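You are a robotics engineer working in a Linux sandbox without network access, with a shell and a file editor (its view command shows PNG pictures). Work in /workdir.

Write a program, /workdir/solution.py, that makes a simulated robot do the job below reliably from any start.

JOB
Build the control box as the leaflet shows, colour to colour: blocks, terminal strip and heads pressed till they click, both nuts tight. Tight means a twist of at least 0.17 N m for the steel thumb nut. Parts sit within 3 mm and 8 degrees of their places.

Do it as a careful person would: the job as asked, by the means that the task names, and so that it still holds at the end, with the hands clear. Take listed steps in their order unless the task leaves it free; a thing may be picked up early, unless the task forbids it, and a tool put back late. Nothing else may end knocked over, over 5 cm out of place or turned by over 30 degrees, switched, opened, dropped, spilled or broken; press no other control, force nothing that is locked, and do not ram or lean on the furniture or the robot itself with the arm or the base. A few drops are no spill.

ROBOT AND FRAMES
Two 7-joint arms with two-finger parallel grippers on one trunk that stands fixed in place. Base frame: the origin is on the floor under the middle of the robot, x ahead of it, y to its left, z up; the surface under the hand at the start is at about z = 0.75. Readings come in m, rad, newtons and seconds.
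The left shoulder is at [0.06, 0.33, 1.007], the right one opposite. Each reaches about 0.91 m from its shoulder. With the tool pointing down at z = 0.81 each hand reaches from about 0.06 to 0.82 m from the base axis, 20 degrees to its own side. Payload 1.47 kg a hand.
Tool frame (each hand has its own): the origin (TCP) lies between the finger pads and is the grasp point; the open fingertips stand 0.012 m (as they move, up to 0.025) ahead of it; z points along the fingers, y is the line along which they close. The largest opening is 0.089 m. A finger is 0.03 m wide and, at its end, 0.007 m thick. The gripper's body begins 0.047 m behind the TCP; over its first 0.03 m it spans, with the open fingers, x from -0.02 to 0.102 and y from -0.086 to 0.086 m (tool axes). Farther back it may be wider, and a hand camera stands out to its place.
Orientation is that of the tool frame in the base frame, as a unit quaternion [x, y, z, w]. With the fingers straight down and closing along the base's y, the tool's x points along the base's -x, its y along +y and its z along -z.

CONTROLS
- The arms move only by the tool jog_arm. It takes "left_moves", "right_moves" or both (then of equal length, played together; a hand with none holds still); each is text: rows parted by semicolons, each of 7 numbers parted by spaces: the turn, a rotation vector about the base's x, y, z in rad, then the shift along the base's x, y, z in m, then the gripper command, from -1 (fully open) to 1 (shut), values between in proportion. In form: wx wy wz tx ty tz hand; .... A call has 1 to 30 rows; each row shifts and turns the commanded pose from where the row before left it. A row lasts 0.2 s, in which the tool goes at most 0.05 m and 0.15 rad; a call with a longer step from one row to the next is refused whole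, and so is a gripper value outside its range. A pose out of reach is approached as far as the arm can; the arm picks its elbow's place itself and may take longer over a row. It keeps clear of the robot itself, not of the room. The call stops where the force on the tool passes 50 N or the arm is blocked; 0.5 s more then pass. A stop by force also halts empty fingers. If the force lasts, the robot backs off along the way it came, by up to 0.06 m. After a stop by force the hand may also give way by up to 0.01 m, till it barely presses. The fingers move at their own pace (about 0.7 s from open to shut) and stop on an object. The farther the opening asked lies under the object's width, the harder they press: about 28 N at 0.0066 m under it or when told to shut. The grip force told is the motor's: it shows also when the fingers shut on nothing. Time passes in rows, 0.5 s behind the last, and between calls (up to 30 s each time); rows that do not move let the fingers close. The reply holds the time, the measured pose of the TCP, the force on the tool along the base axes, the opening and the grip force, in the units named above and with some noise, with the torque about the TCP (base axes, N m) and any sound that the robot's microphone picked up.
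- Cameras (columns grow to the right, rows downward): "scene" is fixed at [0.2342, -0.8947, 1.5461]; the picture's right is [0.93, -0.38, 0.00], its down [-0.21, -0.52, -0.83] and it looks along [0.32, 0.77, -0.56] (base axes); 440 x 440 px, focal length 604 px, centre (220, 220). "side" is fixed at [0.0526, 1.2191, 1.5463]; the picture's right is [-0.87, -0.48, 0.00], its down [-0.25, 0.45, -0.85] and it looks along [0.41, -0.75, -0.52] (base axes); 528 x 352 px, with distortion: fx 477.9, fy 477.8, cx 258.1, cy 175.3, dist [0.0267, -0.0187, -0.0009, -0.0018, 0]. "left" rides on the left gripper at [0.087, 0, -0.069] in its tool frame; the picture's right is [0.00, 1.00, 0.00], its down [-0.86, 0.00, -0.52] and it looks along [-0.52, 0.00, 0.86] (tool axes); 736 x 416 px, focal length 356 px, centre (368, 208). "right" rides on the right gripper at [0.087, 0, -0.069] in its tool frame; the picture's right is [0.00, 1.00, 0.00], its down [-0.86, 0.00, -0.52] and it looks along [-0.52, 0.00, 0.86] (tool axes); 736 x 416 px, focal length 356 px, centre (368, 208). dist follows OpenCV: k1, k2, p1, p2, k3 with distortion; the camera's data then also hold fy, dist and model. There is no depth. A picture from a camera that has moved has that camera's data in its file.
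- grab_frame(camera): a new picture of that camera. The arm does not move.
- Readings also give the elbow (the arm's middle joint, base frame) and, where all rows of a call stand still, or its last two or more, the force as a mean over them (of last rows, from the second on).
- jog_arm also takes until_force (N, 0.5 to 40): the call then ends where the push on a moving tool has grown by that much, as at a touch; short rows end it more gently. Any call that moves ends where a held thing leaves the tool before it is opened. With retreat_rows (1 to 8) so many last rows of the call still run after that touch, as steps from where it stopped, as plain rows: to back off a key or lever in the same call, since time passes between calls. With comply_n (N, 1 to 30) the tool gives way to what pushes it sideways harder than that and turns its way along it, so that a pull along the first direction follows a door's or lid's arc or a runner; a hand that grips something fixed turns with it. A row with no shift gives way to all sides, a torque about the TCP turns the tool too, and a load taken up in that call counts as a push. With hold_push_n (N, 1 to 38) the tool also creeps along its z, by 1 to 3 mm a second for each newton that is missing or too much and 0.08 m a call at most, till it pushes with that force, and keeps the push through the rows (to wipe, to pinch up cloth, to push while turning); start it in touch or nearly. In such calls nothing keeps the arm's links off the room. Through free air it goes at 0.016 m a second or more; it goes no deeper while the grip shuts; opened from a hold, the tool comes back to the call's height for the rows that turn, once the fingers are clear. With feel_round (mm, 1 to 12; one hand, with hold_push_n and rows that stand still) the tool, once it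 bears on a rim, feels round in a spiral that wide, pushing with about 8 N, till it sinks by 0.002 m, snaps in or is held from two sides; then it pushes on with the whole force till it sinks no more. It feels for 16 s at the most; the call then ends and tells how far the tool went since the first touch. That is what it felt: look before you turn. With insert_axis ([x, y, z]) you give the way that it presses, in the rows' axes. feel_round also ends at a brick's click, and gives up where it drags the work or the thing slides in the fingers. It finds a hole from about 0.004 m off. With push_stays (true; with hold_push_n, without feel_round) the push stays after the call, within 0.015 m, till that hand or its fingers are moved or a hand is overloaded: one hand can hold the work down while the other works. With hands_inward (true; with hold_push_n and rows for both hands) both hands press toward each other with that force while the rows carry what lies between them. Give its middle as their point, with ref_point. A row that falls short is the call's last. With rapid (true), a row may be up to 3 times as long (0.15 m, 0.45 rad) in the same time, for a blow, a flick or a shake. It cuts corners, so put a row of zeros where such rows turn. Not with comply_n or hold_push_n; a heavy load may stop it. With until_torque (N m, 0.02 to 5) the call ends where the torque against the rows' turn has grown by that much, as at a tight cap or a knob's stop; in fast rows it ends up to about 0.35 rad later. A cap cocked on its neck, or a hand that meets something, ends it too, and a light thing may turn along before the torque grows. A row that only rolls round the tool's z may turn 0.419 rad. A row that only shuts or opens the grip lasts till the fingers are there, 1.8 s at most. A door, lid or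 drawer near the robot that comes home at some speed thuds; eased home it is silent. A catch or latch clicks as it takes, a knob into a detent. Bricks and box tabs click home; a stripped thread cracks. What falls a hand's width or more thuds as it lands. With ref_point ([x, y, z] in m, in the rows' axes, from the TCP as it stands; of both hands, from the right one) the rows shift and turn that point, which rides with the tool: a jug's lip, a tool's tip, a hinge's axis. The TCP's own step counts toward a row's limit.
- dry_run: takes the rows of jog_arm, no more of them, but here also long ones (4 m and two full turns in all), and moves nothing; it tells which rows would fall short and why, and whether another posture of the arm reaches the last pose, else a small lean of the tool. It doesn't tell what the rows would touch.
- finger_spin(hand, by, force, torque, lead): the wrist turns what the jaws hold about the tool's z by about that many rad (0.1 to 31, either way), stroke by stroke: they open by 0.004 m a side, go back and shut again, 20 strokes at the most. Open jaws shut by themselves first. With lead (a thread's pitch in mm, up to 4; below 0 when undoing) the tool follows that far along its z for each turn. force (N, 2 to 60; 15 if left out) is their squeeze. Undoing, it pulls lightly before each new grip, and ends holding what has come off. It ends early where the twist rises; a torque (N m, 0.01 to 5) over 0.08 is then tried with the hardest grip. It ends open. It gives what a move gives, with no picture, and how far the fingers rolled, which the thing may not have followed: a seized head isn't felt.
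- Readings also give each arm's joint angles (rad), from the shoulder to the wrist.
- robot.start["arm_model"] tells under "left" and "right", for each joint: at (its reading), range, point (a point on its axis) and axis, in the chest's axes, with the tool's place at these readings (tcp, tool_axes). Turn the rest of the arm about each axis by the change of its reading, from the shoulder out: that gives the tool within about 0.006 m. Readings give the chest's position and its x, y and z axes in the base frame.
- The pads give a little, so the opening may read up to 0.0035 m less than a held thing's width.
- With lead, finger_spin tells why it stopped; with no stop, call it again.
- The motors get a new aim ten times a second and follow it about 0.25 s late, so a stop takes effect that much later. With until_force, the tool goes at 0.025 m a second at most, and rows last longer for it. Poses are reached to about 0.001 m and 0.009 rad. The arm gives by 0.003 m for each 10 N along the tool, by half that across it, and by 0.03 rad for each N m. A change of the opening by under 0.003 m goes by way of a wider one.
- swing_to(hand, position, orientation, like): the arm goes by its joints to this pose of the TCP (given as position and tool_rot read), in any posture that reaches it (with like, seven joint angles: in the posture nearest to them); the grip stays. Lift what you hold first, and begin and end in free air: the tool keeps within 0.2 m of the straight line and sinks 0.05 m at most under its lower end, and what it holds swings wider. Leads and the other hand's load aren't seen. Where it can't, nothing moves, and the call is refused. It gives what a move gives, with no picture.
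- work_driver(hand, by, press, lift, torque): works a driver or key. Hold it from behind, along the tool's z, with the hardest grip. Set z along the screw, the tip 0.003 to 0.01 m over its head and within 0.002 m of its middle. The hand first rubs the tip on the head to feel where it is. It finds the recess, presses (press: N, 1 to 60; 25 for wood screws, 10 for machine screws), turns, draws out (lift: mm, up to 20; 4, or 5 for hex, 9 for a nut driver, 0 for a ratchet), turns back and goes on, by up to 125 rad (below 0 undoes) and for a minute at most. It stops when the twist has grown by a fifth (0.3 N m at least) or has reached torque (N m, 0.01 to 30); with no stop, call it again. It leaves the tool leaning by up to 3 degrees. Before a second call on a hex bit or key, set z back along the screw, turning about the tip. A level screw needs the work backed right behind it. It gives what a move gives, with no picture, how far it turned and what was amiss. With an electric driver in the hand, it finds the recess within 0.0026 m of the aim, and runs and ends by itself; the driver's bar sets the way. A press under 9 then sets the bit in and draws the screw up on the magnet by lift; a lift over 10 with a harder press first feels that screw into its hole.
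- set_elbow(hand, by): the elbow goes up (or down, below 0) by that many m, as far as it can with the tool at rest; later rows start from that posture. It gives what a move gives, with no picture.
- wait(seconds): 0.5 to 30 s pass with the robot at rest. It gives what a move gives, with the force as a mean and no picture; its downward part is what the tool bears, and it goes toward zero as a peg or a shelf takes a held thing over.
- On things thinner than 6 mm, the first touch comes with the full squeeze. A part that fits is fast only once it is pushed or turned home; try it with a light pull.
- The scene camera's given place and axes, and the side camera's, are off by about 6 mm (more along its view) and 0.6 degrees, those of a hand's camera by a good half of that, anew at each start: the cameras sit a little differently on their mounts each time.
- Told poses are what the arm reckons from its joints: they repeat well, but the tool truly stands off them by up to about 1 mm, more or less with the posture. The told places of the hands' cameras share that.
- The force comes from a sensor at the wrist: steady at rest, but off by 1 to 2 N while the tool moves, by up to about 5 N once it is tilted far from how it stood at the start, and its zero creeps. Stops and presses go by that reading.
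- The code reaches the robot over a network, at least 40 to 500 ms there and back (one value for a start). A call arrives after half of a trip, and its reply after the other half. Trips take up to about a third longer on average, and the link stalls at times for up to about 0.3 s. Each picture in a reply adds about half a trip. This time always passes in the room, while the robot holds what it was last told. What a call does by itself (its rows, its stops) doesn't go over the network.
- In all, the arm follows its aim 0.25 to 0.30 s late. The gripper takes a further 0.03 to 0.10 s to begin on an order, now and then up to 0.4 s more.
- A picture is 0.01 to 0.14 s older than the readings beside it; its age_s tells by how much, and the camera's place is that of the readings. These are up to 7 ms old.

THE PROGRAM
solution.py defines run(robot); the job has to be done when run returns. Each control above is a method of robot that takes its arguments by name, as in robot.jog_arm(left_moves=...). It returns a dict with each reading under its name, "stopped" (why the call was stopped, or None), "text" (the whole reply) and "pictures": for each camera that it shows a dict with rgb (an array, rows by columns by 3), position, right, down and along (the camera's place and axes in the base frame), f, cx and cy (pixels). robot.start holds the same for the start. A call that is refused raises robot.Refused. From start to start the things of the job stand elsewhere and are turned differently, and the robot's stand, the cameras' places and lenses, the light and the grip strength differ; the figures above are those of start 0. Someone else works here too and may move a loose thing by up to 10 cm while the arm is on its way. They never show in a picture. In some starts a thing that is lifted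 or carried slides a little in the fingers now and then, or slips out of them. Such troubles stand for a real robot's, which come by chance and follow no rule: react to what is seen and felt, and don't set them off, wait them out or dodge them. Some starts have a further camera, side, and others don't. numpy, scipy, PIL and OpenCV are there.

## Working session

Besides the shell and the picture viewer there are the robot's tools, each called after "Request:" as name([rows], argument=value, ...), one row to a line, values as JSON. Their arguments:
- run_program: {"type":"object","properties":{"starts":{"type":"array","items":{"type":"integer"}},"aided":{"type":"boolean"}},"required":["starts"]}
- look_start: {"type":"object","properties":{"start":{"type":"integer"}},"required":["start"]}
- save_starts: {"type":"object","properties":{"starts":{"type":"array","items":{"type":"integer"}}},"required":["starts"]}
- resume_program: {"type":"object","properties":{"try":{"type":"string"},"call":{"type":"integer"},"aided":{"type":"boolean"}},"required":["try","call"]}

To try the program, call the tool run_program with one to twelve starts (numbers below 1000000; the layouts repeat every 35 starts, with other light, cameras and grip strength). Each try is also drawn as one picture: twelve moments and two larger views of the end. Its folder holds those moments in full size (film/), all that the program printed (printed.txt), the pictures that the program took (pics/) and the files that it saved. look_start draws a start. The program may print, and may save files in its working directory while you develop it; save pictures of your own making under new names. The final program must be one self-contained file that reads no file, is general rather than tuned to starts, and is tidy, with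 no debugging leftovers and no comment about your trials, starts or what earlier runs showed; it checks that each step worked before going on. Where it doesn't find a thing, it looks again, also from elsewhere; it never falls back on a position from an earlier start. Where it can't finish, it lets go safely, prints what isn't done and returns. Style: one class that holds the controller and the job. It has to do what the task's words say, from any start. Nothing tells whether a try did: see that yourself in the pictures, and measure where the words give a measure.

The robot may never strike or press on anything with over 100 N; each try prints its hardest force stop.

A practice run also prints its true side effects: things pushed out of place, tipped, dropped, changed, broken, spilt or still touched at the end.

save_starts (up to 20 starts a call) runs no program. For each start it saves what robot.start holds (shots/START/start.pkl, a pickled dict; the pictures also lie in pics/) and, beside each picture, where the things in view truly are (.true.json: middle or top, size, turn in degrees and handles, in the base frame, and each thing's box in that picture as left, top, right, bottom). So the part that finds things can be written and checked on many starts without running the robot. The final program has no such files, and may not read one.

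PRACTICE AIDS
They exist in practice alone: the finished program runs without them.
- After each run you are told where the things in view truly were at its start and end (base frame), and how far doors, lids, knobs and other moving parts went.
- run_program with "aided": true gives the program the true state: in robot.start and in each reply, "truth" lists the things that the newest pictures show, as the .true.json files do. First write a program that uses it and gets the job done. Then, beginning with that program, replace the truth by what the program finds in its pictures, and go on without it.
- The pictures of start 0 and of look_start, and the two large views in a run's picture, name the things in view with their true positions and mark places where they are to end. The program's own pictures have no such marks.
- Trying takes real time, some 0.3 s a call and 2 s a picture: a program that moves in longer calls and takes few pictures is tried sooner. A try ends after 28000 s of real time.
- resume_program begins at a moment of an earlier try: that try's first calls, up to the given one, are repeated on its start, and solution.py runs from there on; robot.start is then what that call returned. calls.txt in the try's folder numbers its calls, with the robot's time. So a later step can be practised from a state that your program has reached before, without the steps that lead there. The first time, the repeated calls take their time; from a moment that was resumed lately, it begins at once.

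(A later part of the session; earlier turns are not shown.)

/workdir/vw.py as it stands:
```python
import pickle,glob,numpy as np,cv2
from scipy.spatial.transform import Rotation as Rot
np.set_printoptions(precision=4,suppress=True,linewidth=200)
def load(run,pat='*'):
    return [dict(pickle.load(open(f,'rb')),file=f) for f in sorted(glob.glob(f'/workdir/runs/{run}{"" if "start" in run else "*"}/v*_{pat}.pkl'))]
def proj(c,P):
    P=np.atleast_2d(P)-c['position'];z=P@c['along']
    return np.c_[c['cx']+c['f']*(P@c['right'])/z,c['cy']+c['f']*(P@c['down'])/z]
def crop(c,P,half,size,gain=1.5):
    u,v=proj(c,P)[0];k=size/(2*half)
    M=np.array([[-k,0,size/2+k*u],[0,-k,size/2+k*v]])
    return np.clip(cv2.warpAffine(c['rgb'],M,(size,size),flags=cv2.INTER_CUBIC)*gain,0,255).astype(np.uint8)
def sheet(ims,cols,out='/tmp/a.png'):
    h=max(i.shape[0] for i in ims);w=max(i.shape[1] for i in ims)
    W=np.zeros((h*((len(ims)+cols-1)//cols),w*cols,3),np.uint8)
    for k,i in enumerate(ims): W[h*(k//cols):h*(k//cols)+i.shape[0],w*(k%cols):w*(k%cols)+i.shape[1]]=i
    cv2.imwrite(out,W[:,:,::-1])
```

```bash
cd /workdir && cat src/d_find.py; cat dev/x.py; ls runs/046_start1042 | head -50
```

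```text
# ---------------------------------------------------------------- measuring and finding

# How far a pose may be from its guess: turns about x, y, z, then shifts along them.
STANDING = np.array([0.002, 0.002, 0.3, 0.02, 0.02, 0.0004])
KNOWN = np.array([0.001, 0.001, 0.003, 0.0004, 0.0004, 0.0003])
SEATED = np.array([0.03, 0.03, 0.03, 0.0005, 0.0005, 0.003])
GRIPPED = np.array([0.01, 0.01, 0.01, 0.001, 0.0004, 0.0001])
SLID = np.array([0.03, 0.1, 0.02, 0.002, 0.0006, 0.002])
FREE = np.array([0.2, 0.2, 0.2, 0.01, 0.01, 0.01])

RESTS = [np.eye(4), turn(y=np.pi / 2), turn(x=np.pi / 2), turn(y=-np.pi / 2), turn(x=-np.pi / 2), turn(y=np.pi)]


def robust_step(slopes, errors, weight, state, reach):
    """Least-squares step that discounts stray edges, for a state whose prior spread is one."""
    step = np.zeros(len(state))
    for scale in (reach, reach / 2, reach / 4, reach / 5):
        trust = weight / (1 + ((errors + slopes @ step) / scale) ** 2)
        step = -np.linalg.solve(slopes.T @ (slopes * trust[:, None]) + np.eye(len(state)),
                                slopes.T @ (trust * errors) + state)
    return step


def fit_mount(views):
    """Where the camera truly sits on the tool, from pictures of the fingers at several openings."""
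    spread, state = np.array([0.005] * 3 + [0.003] * 3), np.zeros(6)
    for reach in (24, 12, 6, 3, 2, 2):
        terms = []
        for view in views:
            view.pose = view.tool @ CAMERA @ stepped(np.eye(4), state * spread)
            edges = match_edges(view, [view.fingers], reach)
            errors, points, gradient = edge_errors(view, view.tool, edges)
            terms.append((-np.c_[np.cross(points, gradient), gradient] * spread, errors, edges.weight))
        state += robust_step(*map(np.concatenate, zip(*terms)), state, reach)
    return CAMERA @ stepped(np.eye(4), state * spread)


def pose_slopes(view, pose, edges):
    """Pixel errors of matched edges, and how they change with a turn and a shift of the pose."""
    errors, _, gradient = edge_errors(view, pose, edges)
    gradient = gradient @ view.pose[:3, :3].T
    return errors, np.c_[np.cross(edges.points @ pose[:3, :3].T, gradient), gradient]


def fit_views(scenes, kind, guess, spread=STANDING, reaches=(12, 6, 3, 2), axes=np.eye(3)):
    """Moves a part from the guess onto its edges in some views, each with the bodies that may hide it.

    Tells the pose, how many outline points are in sight, the share of them that was found,
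    and by how much the edge points found outnumber those missed.
    """
    basis, state, pose = np.kron(np.eye(2), axes) * spread, np.zeros(6), guess
    if kind.ways == ROUND:
        basis[:3] -= np.outer(guess[:3, 2], guess[:3, 2] @ basis[:3])
    for reach in reaches:
        terms = []
        for view, others in scenes:
            edges = match_edges(view, [(kind.mesh, pose), view.fingers] + others, reach)
            terms.append((*pose_slopes(view, pose, edges), edges.weight, edges.border))
        errors, slopes, weight, border = map(np.concatenate, zip(*terms))
        step = robust_step(slopes @ basis, errors, weight, state, reach)
        state += step
        pose = stepped(guess, basis @ state)
    found = np.minimum(weight * 4, 1) * np.exp(-0.5 * (errors + slopes @ basis @ step) ** 2)
    return Record(kind=kind, pose=pose, seen=border.sum(), support=found[border].sum() / (border.sum() + 5),
                  surplus=(found - np.where(border, 0.5, 0.53)).sum())


def fit_pose(view, kind, guess, others, *settings):
    return fit_views([(view, others)], kind, guess, *settings)


def doubt(view, bodies, point):
    """How uncertain a point on the first body would be if that body were measured in this view."""
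    edges = visible_edges(view, bodies)
    slopes = pose_slopes(view, bodies[0][1], Record(**vars(edges), found=edges.pixels))[1]
    slopes = slopes[edges.inner != edges.outer] * STANDING
    lever = np.c_[np.cross(np.eye(3), point - bodies[0][1][:3, 3]).T, np.eye(3)][:2] * STANDING
    return np.sqrt(np.trace(lever @ np.linalg.solve(slopes.T @ slopes + np.eye(6), lever.T)))


def grown(mask, margin):
    return cv2.dilate(mask.astype(np.uint8), np.ones((2 * margin + 1,) * 2)) > 0


def cleaned(view, mask):
    """A mask without specks, pinholes and the fingers."""
    fingers = np.zeros_like(view.classes)
    for corners in facing(view, [view.fingers]).corners:
        cv2.fillConvexPoly(fingers, corners.round().astype(np.int32), 1)
    mask = (mask & ~grown(fingers, 2)).astype(np.uint8)
    return cv2.morphologyEx(cv2.morphologyEx(mask, cv2.MORPH_OPEN, np.ones((3, 3))), cv2.MORPH_CLOSE, np.ones((3, 3)))


def patches(view, colour):
    """Outlines of the picture's patches of one colour."""
    outlines = cv2.findContours(cleaned(view, view.classes == colour), cv2.RETR_LIST, cv2.CHAIN_APPROX_SIMPLE)[0]
    return [cv2.convexHull(o).astype(np.float32) for o in outlines if cv2.contourArea(o, True) < -30]


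def colours_expected(view, bodies):
    """The colour that the nearest of the bodies would show at each pixel."""
    faces, (height, width) = facing(view, bodies), view.classes.shape
    rows = [cast(view, faces, row)[1:3] for row in np.mgrid[0.5:width:2, 0.5:height:2].T]
    colours = np.uint8([np.where(owner < 0, MAT, colour) for colour, owner in rows])
    return cv2.resize(colours, (width, height), interpolation=cv2.INTER_NEAREST)


def odd_patches(view, kind, others):
    """The patches of about a part's colours and size that the other bodies do not account for, best first."""
    expected = colours_expected(view, [view.fingers] + others)
    dark = grown(expected == BLACK, 3) & (view.image.max(2) < 115)
    known, shown = dark & (view.classes == GREY), np.zeros_like(dark)
    for colour in (YELLOW, GREY) if kind is LAMP else (kind.colour,):
        shown |= view.classes == colour
        known |= (view.classes == colour) & grown(LOOKS_LIKE[expected, colour] == 1, 3)
    regions = ndimage.label(cleaned(view, shown))[0] * cleaned(view, shown & ~known)
    found = []
    for region in np.flatnonzero(np.bincount(regions.ravel()) > 40)[1:]:
        outline = cv2.convexHull(np.argwhere(regions == region)[:, ::-1].astype(np.float32))
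        middle = middle_of(outline)[None]
        behind = cast(view, facing(view, others), middle)[0][0]
        depth = min(behind - 0.015, carry(inverse(view.pose), on_level(view, middle[0], TABLE + 0.02))[2])
        size = 4.5 * cv2.contourArea(outline) * (depth / view.focal) ** 2 / ConvexHull(kind.hull).area
        found.append(Record(outline=outline, spot=carry(view.pose, rays_of(view, middle)[0] * depth),
                            cost=abs(np.log(size)) + 0.4 * (not in_picture(view, outline, 1).all())))
    return sorted((patch for patch in found if patch.cost < 1.5), key=cost_of)


def middle_of(outline):
    moments = cv2.moments(outline)
    return np.array([moments["m10"], moments["m01"]]) / max(moments["m00"], 1e-6)


def on_level(view, pixel, height):
    ray = view.pose[:3, :3] @ rays_of(view, pixel[None])[0]
    return view.pose[:3, 3] + ray * (height - view.pose[2, 3]) / min(ray[2], -0.1)


def guesses(view, kind, patch, height):
    """The upright poses at a height in which a part would best cover a patch."""
    corners = kind.mesh.quads[np.isin(kind.mesh.colours, (kind.colour, STEEL) if kind is NUT else kind.colour)]
    corners = np.unique(corners.reshape(-1, 3), axis=0)
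    middle = (corners.min(0) + corners.max(0)) / 2 + UP * height
    spot = on_level(view, middle_of(patch), middle[2])
    scored = []
    for yaw in [0] if kind.ways == ROUND else np.arange(0, 360 // kind.ways, 5 if kind.high[0] > 0.1 else 15):
        pose = shift(*spot[:2], height) @ turn(z=np.radians(yaw)) @ shift(*-middle[:2])
        outline = cv2.convexHull(pixels_of(view, carry(inverse(view.pose) @ pose, corners)).astype(np.float32))
        areas = cv2.contourArea(outline), cv2.contourArea(patch)
        if not 0.15 < areas[1] / max(areas[0], 1) < 3:
            break
        shared = cv2.intersectConvexConvex(outline, patch)[0]
        miss = spot - on_level(view, middle_of(outline), middle[2])
        scored.append((shared / (sum(areas) - shared), shift(*miss) @ pose))
    overlap = np.array([score for score, _ in scored])
    peaks = np.flatnonzero((overlap >= np.roll(overlap, 1)) & (overlap >= np.roll(overlap, -1)) & (overlap > 0.35))
    return [scored[i][1] for i in peaks if overlap[i] > 0.85 * overlap.max()]


def sightings(view, kind, others=(), height=TABLE):
    """Every place where a part of this kind seems to stand in the picture."""
    found = []
    for patch in patches(view, kind.colour):
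        reach = int(np.clip(np.sqrt(cv2.contourArea(patch)) / 5, 6, 20))
        fits = [fit_pose(view, kind, guess, list(others), STANDING, (reach, reach // 2, 3, 2))
                for guess in guesses(view, kind, patch, height)]
        found += [fit for fit in fits if fit.support > 0.4]
    return found


def tumbles(kind):
    """Orientations that come near any in which a fallen part may lie."""
    step, most = (0.1, 0.45) if kind.high[0] > 0.1 else (np.pi / 8, np.pi / 2 if kind.two_ended else np.pi)
    for tip in np.arange(0, most + 0.01, step):
        for toward in np.linspace(0, 2 * np.pi, int(2 * np.pi * np.sin(tip) / step) + 1, endpoint=False):
            for spin in np.arange(0, 2 * np.pi / kind.ways, step):
                yield turn(z=toward) @ turn(y=tip) @ turn(z=spin)


def likeness(view, bodies, window):
    """How well the first body's colours match the picture, and how well shaded bodies account for a window of it."""
    faces = facing(view, bodies)
    _, colour, owner, face = cast(view, faces, window)
    u, v = window.astype(int).T
    shape, rest = np.c_[np.ones(len(u)), faces.normals[face], window - window.mean(0)], np.sqrt(view.image[v, u])
    groups = 10 * owner + np.where(colour == ANY, GREY, colour)
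    for group in np.unique(groups):
        chosen = groups == group
        terms = shape[chosen][:, :1 if chosen.sum() < 30 else None]
        rest[chosen] -= terms @ np.linalg.lstsq(terms, rest[chosen], rcond=None)[0]
    alike = LOOKS_LIKE[colour, view.classes[v, u]][owner == 0]
    return alike.sum() / (len(alike) + 5), -np.log(rest.std() + 1e-3)


def overlap(view, patch, kind, pose):
    outline = cv2.convexHull(pixels_of(view, carry(inverse(view.pose) @ pose, kind.hull)).astype(np.float32))
    shared = cv2.intersectConvexConvex(outline, patch)[0]
    return shared / (cv2.contourArea(outline) + cv2.contourArea(patch) - shared)


def likeliest(sighted, kind, poses, count):
    """So many of the poses, all turned differently, that best cover the patches sighted."""
    chosen, axes = [], slice(2 if kind.ways == ROUND else 0, 3)
    for pose in sorted(poses, key=lambda pose: -sum(overlap(view, patch, kind, pose) for view, patch in sighted)):
        if len(chosen) < count and all(abs((pose * other)[:3, axes].sum(0)).min() < 0.9 for other in chosen):
            chosen.append(pose)
    return chosen


def crossing(sighted):
    """The point where the rays through the middles of the patches sighted come nearest."""
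    rays = [unit(view.pose[:3, :3] @ rays_of(view, middle_of(patch)[None])[0]) for view, patch in sighted]
    across = [np.eye(3) - np.outer(ray, ray) for ray in rays]
    return np.linalg.solve(sum(across), sum(a @ view.pose[:3, 3] for a, (view, _) in zip(across, sighted)))


def window_round(view, kind, point):
    """A grid of pixels that takes in a part with its middle at a point."""
    square = np.mgrid[-1:1:50j, -1:1:50j, 0:1].reshape(3, -1).T * np.linalg.norm(kind.high * (1, 1, 0.5))
    pixels = pixels_of(view, carry(inverse(view.pose), point) + square).round()
    return pixels.clip(0, np.array(view.image.shape[1::-1]) - 1)


def fit_anyhow(scenes, kind, line, seats=()):
    """The pose of a part that may lie in any way near a line of points, or in a seat there, from several views."""
    def fitted(guess, spread, reaches):
        return fit_views(scenes, kind, guess, spread, reaches)

    def judged(guess, spread):
        fit = fit_views([(lenient(view), others) for view, others in scenes], kind, guess, spread, (4, 3, 2))
        alone = [fit_pose(lenient(view), kind, fit.pose, others, KNOWN, (2,)) for view, others in scenes]
        looks = [(other.support, *likeness(view, [(kind.mesh, other.pose), view.fingers] + others, window))
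                 for other, (view, others), window in zip(alone, scenes, windows)]
        support, alike, shading = np.average(looks, 0, [other.seen + 1 for other in alone])
        covers = np.mean([overlap(view, patch, kind, fit.pose) for view, patch in sighted])
        sunk = max(0, TABLE - 3 * MM - bottom_of(kind, fit.pose))
        fit.score = 0.5 * support + fit.support + alike + shading + 0.2 * (spread is not FREE) - 100 * sunk
        fit.surplus = sum(other.surplus for other in alone)
        fit.support = min(support, alike) * (covers > 0.48 and fit.seen > 80)
        return fit

    def best_of(fits):
        scale = np.mean([fit.seen + 1 for fit in fits])
        return max(fits, key=lambda fit: fit.score + 1.5 * fit.surplus / scale)

    sighted = []
    for view, others in scenes:
        trace = pixels_of(view, carry(inverse(view.pose), line))
        sighted += [(view, patch.outline) for patch in odd_patches(view, kind, others)
                    if any(cv2.pointPolygonTest(patch.outline, pixel.tolist(), True) > -12 for pixel in trace)][:1]
    if len(sighted) < 2:
        return Record(support=0)
    middle, centre = crossing(sighted), shift(z=kind.high[2] / 2)
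    scenes = [(view, [(mesh, pose) for mesh, pose in others
                      if abs(carry(pose, mesh.points) - middle).max(1).min() < kind.high[0] + 0.04])
              for view, others in scenes]
    windows = [window_round(view, kind, middle) for view, _ in scenes]
    flips = [centre @ turn(*np.pi * axis) @ inverse(centre) for axis in np.eye(4, 3, -1)[:4 if kind.ways == 1 else 2]]
    fits = [judged(fitted(seat, SEATED, (12, 6, 4)).pose, SEATED)
            for seat in seats if apart(seat, shift(*middle)) < 0.015]
    for rest in RESTS[:2 if kind.ways == ROUND else 3]:
        poses = [shift(*middle) @ turn(z=yaw) @ rest @ inverse(centre) for yaw in np.arange(36) * np.pi / 18]
        poses = [raised(pose, TABLE - bottom_of(kind, pose)) for pose in poses]
        fits += [judged(fitted(pose @ flip, STANDING, (12, 6, 4)).pose, STANDING)
                 for pose in likeliest(sighted, kind, poses, 3 if kind.ways == ROUND else 2) for flip in flips]
    poses = [shift(*middle) @ way @ inverse(centre) for way in tumbles(kind)]
    rough = [fitted(pose @ flip, FREE, (16, 10, 6, 4))
             for pose in likeliest(sighted, kind, poses, 8) for flip in flips[:2 if kind.ways == ROUND else 1]]
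    rough = sorted(rough, key=lambda fit: -fit.support)[:2] + [best_of(fits)]
    best = best_of(fits + [judged(fitted(fit.pose @ flip, FREE, (8, 5)).pose, FREE) for fit in rough for flip in flips])
    if kind.two_ended and best.pose[2, 2] < 0:
        best.pose = best.pose @ flips[1]
    return best


def spine(kind, pose):
    """Points along a part such that discs round them, of the radius told, cover it on the table."""
    if kind.high[0] > 0.1:
        return carry(pose, np.outer(np.linspace(-0.1, 0.1, 9), (1, 0, 0)))[:, :2], 0.035
    corners = carry(pose, kind.hull)[:, :2]
    middle = (corners.min(0) + corners.max(0)) / 2
    return middle[None], np.linalg.norm(corners - middle, axis=1).max()


def overlapping(one, other, share=0.75):
    (a, ra), (b, rb) = spine(one.kind, one.pose), spine(other.kind, other.pose)
    return np.linalg.norm(a[:, None] - b, axis=2).min() < share * (ra + rb)


def find_kit(views):
    """The parts of the kit that the pictures show, each where most of them agree."""
    def agree(one, other):
        ways, angle = one.kind.ways, heading(one.pose) - heading(other.pose)
        return apart(one.pose, other.pose) < 0.005 and (ways == ROUND or np.cos(ways * angle) > 0.9)

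    wanted = [BASE] + [kind for kind, _ in STEPS]
    candidates = []
    for kind in {kind.name: kind for kind in wanted}.values():
        seen = [sightings(view, kind) for view in views]
        for fit in sum(seen, []):
            agreeing = [max([other.support for other in fits if agree(fit, other)], default=0) for fits in seen]
            score = sum(max(support - 0.5, 0) for support in sorted(agreeing)[-3:]) + 0.1 * fit.support
            candidates.append(Record(kind=kind, pose=fit.pose, seat=None, lost=False, score=score))
    things = []
    for thing in sorted(candidates, key=lambda thing: -thing.score):
        needed = sum(kind is thing.kind for kind in wanted) - sum(other.kind is thing.kind for other in things)
        if needed and thing.score > 0.36 and not any(overlapping(thing, other) for other in things):
            things.append(thing)
    return things
exec(open('/workdir/dev/env.py').read())
def cases(pat='022_*'):
    for f in sorted(glob.glob(f'/workdir/runs/{pat}/x*.pkl')):
        name,line=pickle.load(open(f,'rb'));yield f.split('/')[-2],int(f[-8:-4]),name,line
def scene(run,n):
    name,line=pickle.load(open(f'/workdir/runs/{run}/x{n:04d}.pkl','rb'));S=[];T=[]
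    for k in [k for k in looks(run) if k<=n][-3:]:
        b,view,v=look(run,k);S.append((view,[(o.kind.mesh,o.pose) for o in b.standing()]));T+=[t for t in v['truth'] or [] if t['name']==TN.get(name,name)]
    d=lambda t:np.linalg.norm(line-t['centre'],axis=1).min()
    t=min(T,key=d) if T else None
    return S,KN[name],line,t if t and d(t)<.02 else None
def crop(view,p,size=200,half=.035,pal=False):
    q=carry(inverse(view.pose),p);u,v=pixels_of(view,q);k=size/(2*half*view.focal/q[2]);M=np.array([[-k,0,size/2+k*u],[0,-k,size/2+k*v]])
    if pal: return cv2.warpAffine(PAL[view.classes],M,(size,size),flags=cv2.INTER_NEAREST)
    return (255*np.clip(cv2.warpAffine(view.image,M,(size,size),flags=cv2.INTER_CUBIC)/255,0,1)**.8).astype(np.uint8)
def grid(ims,w):
    ims=ims+[np.zeros_like(ims[0])]*(-len(ims)%w);cv2.imwrite('/tmp/a.png',np.vstack([np.hstack(ims[i:i+w]) for i in range(0,len(ims),w)])[...,::-1])
calls.txt
film
film.png
log.txt
pics
printed.txt
solution.py
v0007_look.pkl
v0010_look.pkl
v0013_look.pkl
v0016_look.pkl
v0019_look.pkl
v0022_look.pkl
v0025_look.pkl
v0028_look.pkl
v0033_look.pkl
v0036_look.pkl
v0039_look.pkl
v0042_look.pkl
v0045_look.pkl
v0048_look.pkl
v0051_look.pkl
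v0054_look.pkl
v0062_look.pkl
v0072_look.pkl
v0076_look.pkl
v0080_look.pkl
v0085_look.pkl
v0092_look.pkl
v0100_look.pkl
v0111_look.pkl
v0115_look.pkl
v0119_look.pkl
v0124_look.pkl
v0129_look.pkl
v0135_look.pkl
v0139_look.pkl
v0147_look.pkl
v0151_look.pkl
v0157_look.pkl
v0161_look.pkl
v0171_look.pkl
v0175_look.pkl
v0183_look.pkl
v0187_look.pkl
v0191_look.pkl
v0196_look.pkl
v0200_look.pkl
v0204_look.pkl
v0210_look.pkl
```

```bash
cd /workdir && cat dev/nut.py dev/env.py dev/wrap.py dev/seg.sh; grep -n -i "nut" runs/046_start1027/log.txt | head -60
```

```text
import sys,glob,pickle,re,numpy as np
def rel(d,n,p):
    v=pickle.load(open(f'{d}/v{n:04d}_look.pkl','rb'));T=v['truth']
    c=[t for t in T if 'cover' in t['name']];u=[t for t in T if 'nut' in t['name']]
    if not c or not u: return np.nan
    u=min(u,key=lambda t:np.linalg.norm(np.array(t['centre'])-p));return u['yaw']-c[0]['yaw']
for pat in sys.argv[1:]:
  for d in sorted(glob.glob(f'/workdir/runs/{pat}_*')):
    out=[];last=None;sp=[]
    for l in open(d+'/log.txt'):
        m=re.match(r'\s+#(\d+) look',l)
        if m:
            if sp and last:
                out.append('%4.0f (%s)'%((rel(d,last,p)-rel(d,int(m[1]),p)+180)%360-180,' '.join(sp[-2:])))
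            last=int(m[1]);sp=[]
        elif ' finge ' in l:
            p=np.array(eval(re.search(r'\[[^]]*\]',l)[0]));sp.append(re.search(r"rolled': ([\d.]+)",l)[1][:4]+'T'*('torque asked' in l))
    print(d[-11:],*out)
import sys,glob,time,pickle; sys.path.insert(0,'/workdir')
from vw import load,sheet
for f in sorted(glob.glob('/workdir/src/*.py')): exec(compile(open(f).read(),f,'exec'))
np.set_printoptions(precision=4,suppress=True,linewidth=200)
KINDS=[BASE]+list({k.name:k for k,_ in STEPS}.values())
TN={'base':'control box base','cover':'control box cover','red block':'contact block','green block':'contact block','blue block':'contact block','thumb nut':'steel thumb nut','collar':'button collar','mushroom head':'stop mushroom','start head':'start button head'}
def mv(v,mount=CAMERA): return make_view(v['cam'],v['read'][v['hand']+'_position'],v['read'][v['hand']+'_finger_gap'],mount)
def overlay(view,bodies,half=None,size=360,reach=2):
    P=pixels_of(view,carry(inverse(view.pose)@bodies[0][1],bodies[0][0].points)).clip(0,[735,415]);(u,v)=(P.min(0)+P.max(0))/2
    half=half or np.ptp(P,axis=0).max()*.6+8
    k=size/(2*half);M=np.array([[-k,0,size/2+k*u],[0,-k,size/2+k*v]])
    im=(255*np.clip(cv2.warpAffine(view.image,M,(size,size),flags=cv2.INTER_CUBIC)/255,0,1)**.7).astype(np.uint8)
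    e=match_edges(view,bodies+[view.fingers],reach)
    for p,w,b in zip(e.pixels,e.weight,e.border): cv2.circle(im,tuple(np.round(M@[*p,1]*16).astype(int)),14,(255,0,255) if w>.2 else (0,255,255) if b else (255,255,255),-1,cv2.LINE_AA,4)
    return im
PAL=np.array([[117,150,128],[0,0,0],[220,220,220],[255,0,0],[0,200,0],[0,0,255],[255,128,0],[255,255,0]],np.uint8)
KN={k.name:k for k in KINDS}
def looks(run): return sorted(int(f[-13:-9]) for f in glob.glob(f'/workdir/runs/{run}/v*_look.pkl'))
def look(run,n,cls=None):
    """-> builder restored at that picture, view, raw dict"""
    n=[k for k in looks(run) if k>=n][0]
    v=pickle.load(open(f'/workdir/runs/{run}/v{n:04d}_look.pkl','rb'));v['cam']['rgb']=cv2.imdecode(v['cam']['rgb'],-1);v['n']=n
    b=(cls or BoxBuilder)(Record(start=v['read'],Refused=KeyError));d=v['state'];vars(b).update(d)
    b.things=[Record(**{**t,'kind':KN[t['kind']],'seat':t['seat'] if t['step'] is None else STEPS[t['step']][1]}) for t in d['things']]
    b.anchor=None if d['anchor'] is None else b.things[d['anchor']];b.held=None if d['held'] is None else b.things[d['held']]
    b.last_view=view=mv(v,b.mounts[b.hand]);return b,view,v
def label(im,t):
    im=np.ascontiguousarray(im);cv2.putText(im,t,(3,13),0,.45,(0,0,0),3,cv2.LINE_AA);cv2.putText(im,t,(3,13),0,.45,(255,255,255),1,cv2.LINE_AA);return im
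def pic(run,name,gap,mount):
    import json
    c=json.load(open(f'/workdir/runs/{run}/pics/{name}.json'));c['rgb']=cv2.imread(f'/workdir/runs/{run}/pics/{name}.png')[...,::-1]
    R=Rotation.from_matrix(np.c_[c['right'],c['down'],c['along']]@CAMERA[:3,:3].T).as_matrix()
    return make_view(c,np.array(c['position'])-R@CAMERA[:3,3],gap,mount)


# ================= development wrapper =================
import pickle as _pk, time as _time, traceback as _tb, os as _os
np.set_printoptions(precision=4, suppress=True, linewidth=200)
def L(*a): open('log.txt', 'a').write(' '.join(map(str, a)) + '\n')
_KINDS = {k.name: k for k in [BASE] + [k for k, _ in STEPS]}
def _P(p): return '(%.4f %.4f %.4f y%.1f t%.1f)' % (*p[:3, 3], np.degrees(heading(p)), np.degrees(tilt(p)))
class _Robot:
    def __init__(s, r, n=0): s.r, s.start, s.Refused, s.n, s.b = r, r.start, r.Refused, n, None
    def __getattr__(s, name):
        def call(**k):
            s.n += 1; h = s.b.hand; r = _inject(s, k) if name == 'jog_arm' else getattr(s.r, name)(**k)
            _moves(s, r)
            if name == 'wait' and k['seconds'] > .6: L('      #%d twist' % s.n, r[h + '_torque'][2], r[h + '_finger_force'])
            if name == 'grab_frame':
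                c = dict(r['pictures'][k['camera']]); c['rgb'] = cv2.imencode('.png', c['rgb'])[1]
                _pk.dump(dict(cam=c, hand=h, read={a: v for a, v in s.b.reading.items() if a not in ('pictures', 'text', 'truth')}, truth=r.get('truth'), state=_state(s.b)), open('v%04d_look.pkl' % s.n, 'wb'))
                L('    #%d look' % s.n, _held_truth(s.b, r))
            elif name != 'wait':
                st = (r['stopped'] or '').replace("the force on the tool changed by as much as was asked; the commanded pose now lies on the row's line, as far along as the tool got", 'TOUCH')
                ex = {a: v for a, v in r.items() if not (a.startswith(('left', 'right', 'chest', 'stopped')) or a in ('text', 'truth', 'pictures', 't'))}
                L('      #%d' % s.n, name[:5], h[0], k.get('until_force', ''), 't', r['t'], r[h + '_position'], 'F', r[h + '_ft_force'], 'gap', r[h + '_finger_gap'], 'q', ' '.join('%.1f' % q for q in r[h + '_joint angles']), st, ex or '')
            return r
        return call
_TN = {'base':'control box base','cover':'control box cover','red block':'contact block','green block':'contact block','blue block':'contact block','thumb nut':'steel thumb nut','collar':'button collar','mushroom head':'stop mushroom','start head':'start button head'}
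_TRUTH = []
def _err(kind, pose, frame=np.eye(4)):
    mid = carry(pose, (0, 0, kind.high[2] / 2))
    c = [t for t in _TRUTH if t['name'] == _TN.get(kind.name, kind.name)]
    if not c: return ''
    t = min(c, key=lambda t: np.linalg.norm(t['centre'] - mid))
    return 'ERR %s tilt %s' % (((mid - t['centre']) @ frame[:3, :3] * 1000).round(1), t['tilt'])
def _held_truth(b, r):
    _TRUTH[:] = r.get('truth') or []
    return 'held ' + _err(b.held.kind, b.tool @ b.grip, level(b.tool, 0)) if b.held else ''
_SEEN = {}
def _moves(s, r):
    for name in {t['name'] for t in r.get('truth') or []}:
        now = [t for t in r['truth'] if t['name'] == name]; old = _SEEN.setdefault(name, [])
        for t in now:
            c = np.array(t['centre'])
            if all(np.linalg.norm(c - o) > .004 for o in old):
                if s.n > 56 and not DROP and not (s.b.held and _TN.get(s.b.held.kind.name, s.b.held.kind.name) == name and r[s.b.hand + '_finger_gap'] > .009): L('  * #%d moved' % s.n, name.split()[-1], t['centre'], 'y%d t%d' % (t.get('yaw', 0), t.get('tilt', 0)))
                old.append(c)
def _idx(l, x): return next((i for i, t in enumerate(l) if t is x), None)
def _state(b):
    d = {k: v for k, v in vars(b).items() if k not in ('robot', 'reading', 'things', 'anchor', 'held', 'last_view')}
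    d.update(things=[{**vars(t), 'kind': t.kind.name, 'step': _idx([s for _, s in STEPS], t.seat)} for t in b.things], anchor=_idx(b.things, b.anchor), held=_idx(b.things, b.held))
    return d
def _restore(b, d):
    vars(b).update(d); b.things = [Record(**{**t, 'kind': _KINDS[t['kind']], 'seat': t['seat'] if t['step'] is None else STEPS[t['step']][1]}) for t in d['things']]
    b.anchor = None if d['anchor'] is None else b.things[d['anchor']]; b.held = None if d['held'] is None else b.things[d['held']]
def _trace(name, before=None, after=None):
    f = getattr(BoxBuilder, name)
    def g(s, *a, **k):
        if before: L(before(s, *a))
        try: r = f(s, *a, **k)
        except Exception as e:
            if not getattr(e, 'told', 0): L('!! SETBACK #%d in' % s.robot.n, name, repr(e)); e.told = 1
            raise
        if after: L(after(s, r, *a))
        return r
    setattr(BoxBuilder, name, g)
_fit_pose = fit_pose
def fit_pose(view, kind, guess, *a, **k):
    import sys
    r = _fit_pose(view, kind, guess, *a, **k); who = sys._getframe(1).f_code.co_name
    if who in ('insert', 'confirm', 'found_seated') or a[1:] and a[1] is SEATED or who == 'fit' and a[1] is GRIPPED or who == 'locate' and (apart(guess, view.tool) < .03 + kind.high[0] or r.seen > 40 and r.support < .5):
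        L('    ~', who, kind.name, 'sup %.2f n %d' % (r.support, r.seen), _P(r.pose), 'd', (step_between(guess, r.pose) * 1000).round(1), _err(kind, r.pose, level(view.tool, 0)))
    return r
_trace('take_stock', after=lambda s, r: 'STOCK ' + '; '.join('%s %.2f %s' % (t.kind.name, t.score, t.pose[:2, 3].round(3)) for t in s.things))
_trace('fit_part', lambda s, k, seat: '== %s x%.0f  #%d t %.0f cpu %.0f' % (k.name, seat[0, 3] * 1000, s.robot.n, s.reading['t'], _time.process_time()))
_trace('pick', lambda s, p: '  pick %s %s %s cost %.2f lean %.2f open %.0f w %.0f -> %s' % (p.thing.kind.name, p.hand, _P(p.thing.pose), p.cost, lean_of(p.thing.pose @ p.hold), p.opening * 1000, p.width * 1000, ''))
_trace('put_down', lambda s, *a: '  put_down')
_trace('search', lambda s, t: '  search ' + t.kind.name + _P(t.pose), lambda s, r, t: '  found ' + _P(t.pose))
for _n in ('insert', 'place_base', 'persist', 'park'): _trace(_n)
_mg = BoxBuilder.measure_grip
def _measure_grip(s, view):
    g = view.tool @ s.grip; ok = _mg(s, view); p = view.tool @ s.grip
    d = step_between(g, p)
    if abs(d[3:]).max() > .001: L('  * grip', s.held.kind.name[-5:], (d[3:] @ level(view.tool, 0)[:3, :3] * 1000).round(1), 't%.0f' % np.degrees(tilt(p)), _err(s.held.kind, p, level(view.tool, 0)))
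    return ok
BoxBuilder.measure_grip = _measure_grip
DROP = 0.0
_INJ = Record(left=None, rng=None, count={})
def _inject(s, k):
    key = s.b.hand + '_moves'; rows = k[key].split(';')
    if _INJ.left is None or not s.b.held or 'until_force' in k: return s.r.jog_arm(**k)
    if _INJ.left >= len(rows): _INJ.left -= len(rows); return s.r.jog_arm(**k)
    at, _INJ.left = _INJ.left, None
    rows = (rows + ['0 0 0 0 0 0 1'] * 3)[:min(at + 3, 30)]
    rows = [r if i < at else r.rsplit(' ', 1)[0] + ' %.3f' % max(-1, 1 - 2 * (s.b.gap + .012) / OPEN) for i, r in enumerate(rows)]
    s.r.jog_arm(**{key: ';'.join(rows)}); s.n += 2
    s.r.jog_arm(**{key: ';'.join(['0 0 0 0 0 0.02 ' + rows[-1].split()[-1]] * 2)})
    L('  * INJECT', s.b.held.kind.name)
    return s.r.jog_arm(**{key: '0 0 0 0 0 0 1;0 0 0 0 0 0 1'})
_ins = BoxBuilder.insert
def _insert(s, seat):
    _INJ.rng = _INJ.rng or np.random.default_rng(int(list(s.robot.start['pictures'].values())[0]['rgb'].sum()) + int(DROP * 1000))
    _INJ.count[id(seat)] = _INJ.count.get(id(seat), 0) + 1
    if _INJ.count[id(seat)] == 1 and _INJ.rng.random() < DROP * (.4 if s.held.kind is COVER else 1):
        goal = s.release_pose(s.seat_goals(s.held.kind, seat)) @ inverse(s.grip)
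        _INJ.left = int(_INJ.rng.integers(1, len(between(s.hand, s.tool, goal)) + 9))
    try: return _ins(s, seat)
    finally: _INJ.left = None
BoxBuilder.insert = _insert
_per = BoxBuilder.persist
STOP = 99
def _persist(s, step, *a):
    global STOP
    STOP -= bool(a)
    if STOP < 0: raise LookupError('dev stop')
    try: return _per(s, step, *a)
    except (RuntimeError, LookupError):
        if not DROP or not a or a[0] is COVER: raise
        L('!! SETBACK #0 GAVE UP on', a[0].name)
        t = max((t for t in s.things if t.kind is a[0] and t.seat is None), key=lambda t: t.lost + (not s.lies_flat(t)) + tilt(t.pose))
        if s.held: s.let_go()
        t.seat, t.lost = a[1], False; s.things = [t for t in s.things if not t.lost]
BoxBuilder.persist = _persist
_fa = fit_anyhow
def fit_anyhow(scenes, kind, line, seats):
    r = _fa(scenes, kind, line, seats)
    L('  * exam', kind.name[-6:], '%.2f' % r.support, *(['t%.0f' % np.degrees(tilt(r.pose)), _err(kind, r.pose)] if r.support else []))
    _pk.dump((kind.name, line), open('x%04d.pkl' % _B[0].robot.n, 'wb'))
    return r
_B = []
RESUME = None
def run(robot):
    r = _Robot(robot); b = r.b = BoxBuilder(r); _B.append(b)
    if RESUME:
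        d = _pk.loads(RESUME[1]); r.n = RESUME[0]; _restore(b, d); b.take_stock = b.look; b.place_base = lambda: True
        _s = _state
        globals()['_state'] = lambda b: {k: v for k, v in _s(b).items() if not callable(v)}
    try: b.build()
    except Exception: L(_tb.format_exc()); raise
    L('END t', b.reading['t'], 'cpu', _time.process_time())
#!/bin/bash
# seg.sh run from to : log between call numbers
awk -v a=$2 -v b=$3 '{if(match($0,/#[0-9]+/)) n=substr($0,RSTART+1,RLENGTH-1)+0; if(n>=a&&n<=b) print}' /workdir/runs/$1/log.txt | sed -E 's/ q [-0-9. ]*/ /; s/stopped in row ([0-9]+) \((left|right) hand\):/r\1/; s/^ +/ /; s/ t [0-9.]+ / /; s/  +/ /g; s/jog_a//' | cut -c1-${4:-170}
41:STOCK collar 1.37 [0.759 0.003]; red block 1.34 [0.477 0.256]; start head 1.30 [ 0.792 -0.309]; collar 1.29 [ 0.677 -0.312]; collar 1.28 [ 0.676 -0.147]; blue block 1.28 [0.512 0.067]; terminal strip 1.22 [0.527 0.2  ]; thumb nut 1.22 [ 0.452 -0.147]; mushroom head 1.21 [ 0.592 -0.191]; green block 1.20 [ 0.77  -0.083]; pilot lamp 1.18 [0.508 0.131]; cover 1.16 [0.539 0.337]; plunger 1.14 [ 0.495 -0.174]; cable gland 1.06 [0.611 0.159]; lamp lens 1.05 [ 0.769 -0.173]; base 1.05 [ 0.594 -0.017]; plunger 1.01 [ 0.44  -0.027]; thumb nut 1.00 [ 0.685 -0.029]
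204:    ~ locate thumb nut sup 0.00 n 0 (0.6830 -0.0276 0.7500 y0.0 t0.0) d [0. 0. 0. 0. 0. 0.] ERR [0.4 0.  0.7] tilt 0
218:== thumb nut x-97  #197 t 331 cpu 25
219:  pick thumb nut left (0.4514 -0.1468 0.7500 y0.0 t0.0) cost 0.03 lean 0.00 open 38 w 24 -> 
223:    ~ locate thumb nut sup 0.76 n 80 (0.4519 -0.1466 0.7500 y0.0 t0.0) d [-0.   0.  -0.   0.5  0.1  0. ] ERR [-0.4 -0.9  0.7] tilt 0
229:    ~ fit thumb nut sup 0.82 n 55 (0.5946 0.0807 0.8389 y119.0 t0.2) d [-0.7 -0.   0.  -0.4  0.7  0. ] ERR [ 0.4 -0.9  0.6] tilt 0
234:    ~ fit thumb nut sup 0.82 n 52 (0.5958 0.0799 0.8252 y119.0 t0.2) d [ 0.4  0.5 -0.  -0.   0.   0. ] ERR [ 0.9 -0.3 -0.1] tilt 0
361:    ~ confirm thumb nut sup 0.77 n 79 (0.5960 0.0798 0.8039 y-90.9 t0.4) d [ 6.6  3.5 -0.   0.1 -0.1 -0.3] ERR [ 0.4 -1.1  0.6] tilt 0
362:== thumb nut x97  #336 t 618 cpu 27
363:  pick thumb nut right (0.6830 -0.0276 0.7500 y0.0 t0.0) cost 0.13 lean 0.00 open 38 w 24 -> 
369:    ~ locate thumb nut sup 0.72 n 80 (0.6832 -0.0282 0.7501 y0.0 t0.0) d [-0.   0.  -0.   0.2 -0.7  0.1] ERR [-0.1  0.3  0.8] tilt 0
377:    ~ fit thumb nut sup 0.81 n 51 (0.5922 -0.1143 0.8392 y-121.1 t0.6) d [ 2.4 -2.9 -0.  -0.2 -0.2 -0. ] ERR [ 0.3  0.3 -0.1] tilt 1
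382:    ~ fit thumb nut sup 0.82 n 48 (0.5924 -0.1147 0.8257 y-120.9 t0.0) d [ 1.4 -1.4 -0.   0.  -0.  -0. ] ERR [0.4 0.7 0.4] tilt 1
488:    ~ confirm thumb nut sup 0.70 n 77 (0.5919 -0.1153 0.8049 y-91.4 t0.6) d [10.8 -3.2 -0.  -0.5  0.   0.6] ERR [-0.5  0.9  1.6] tilt 0
```

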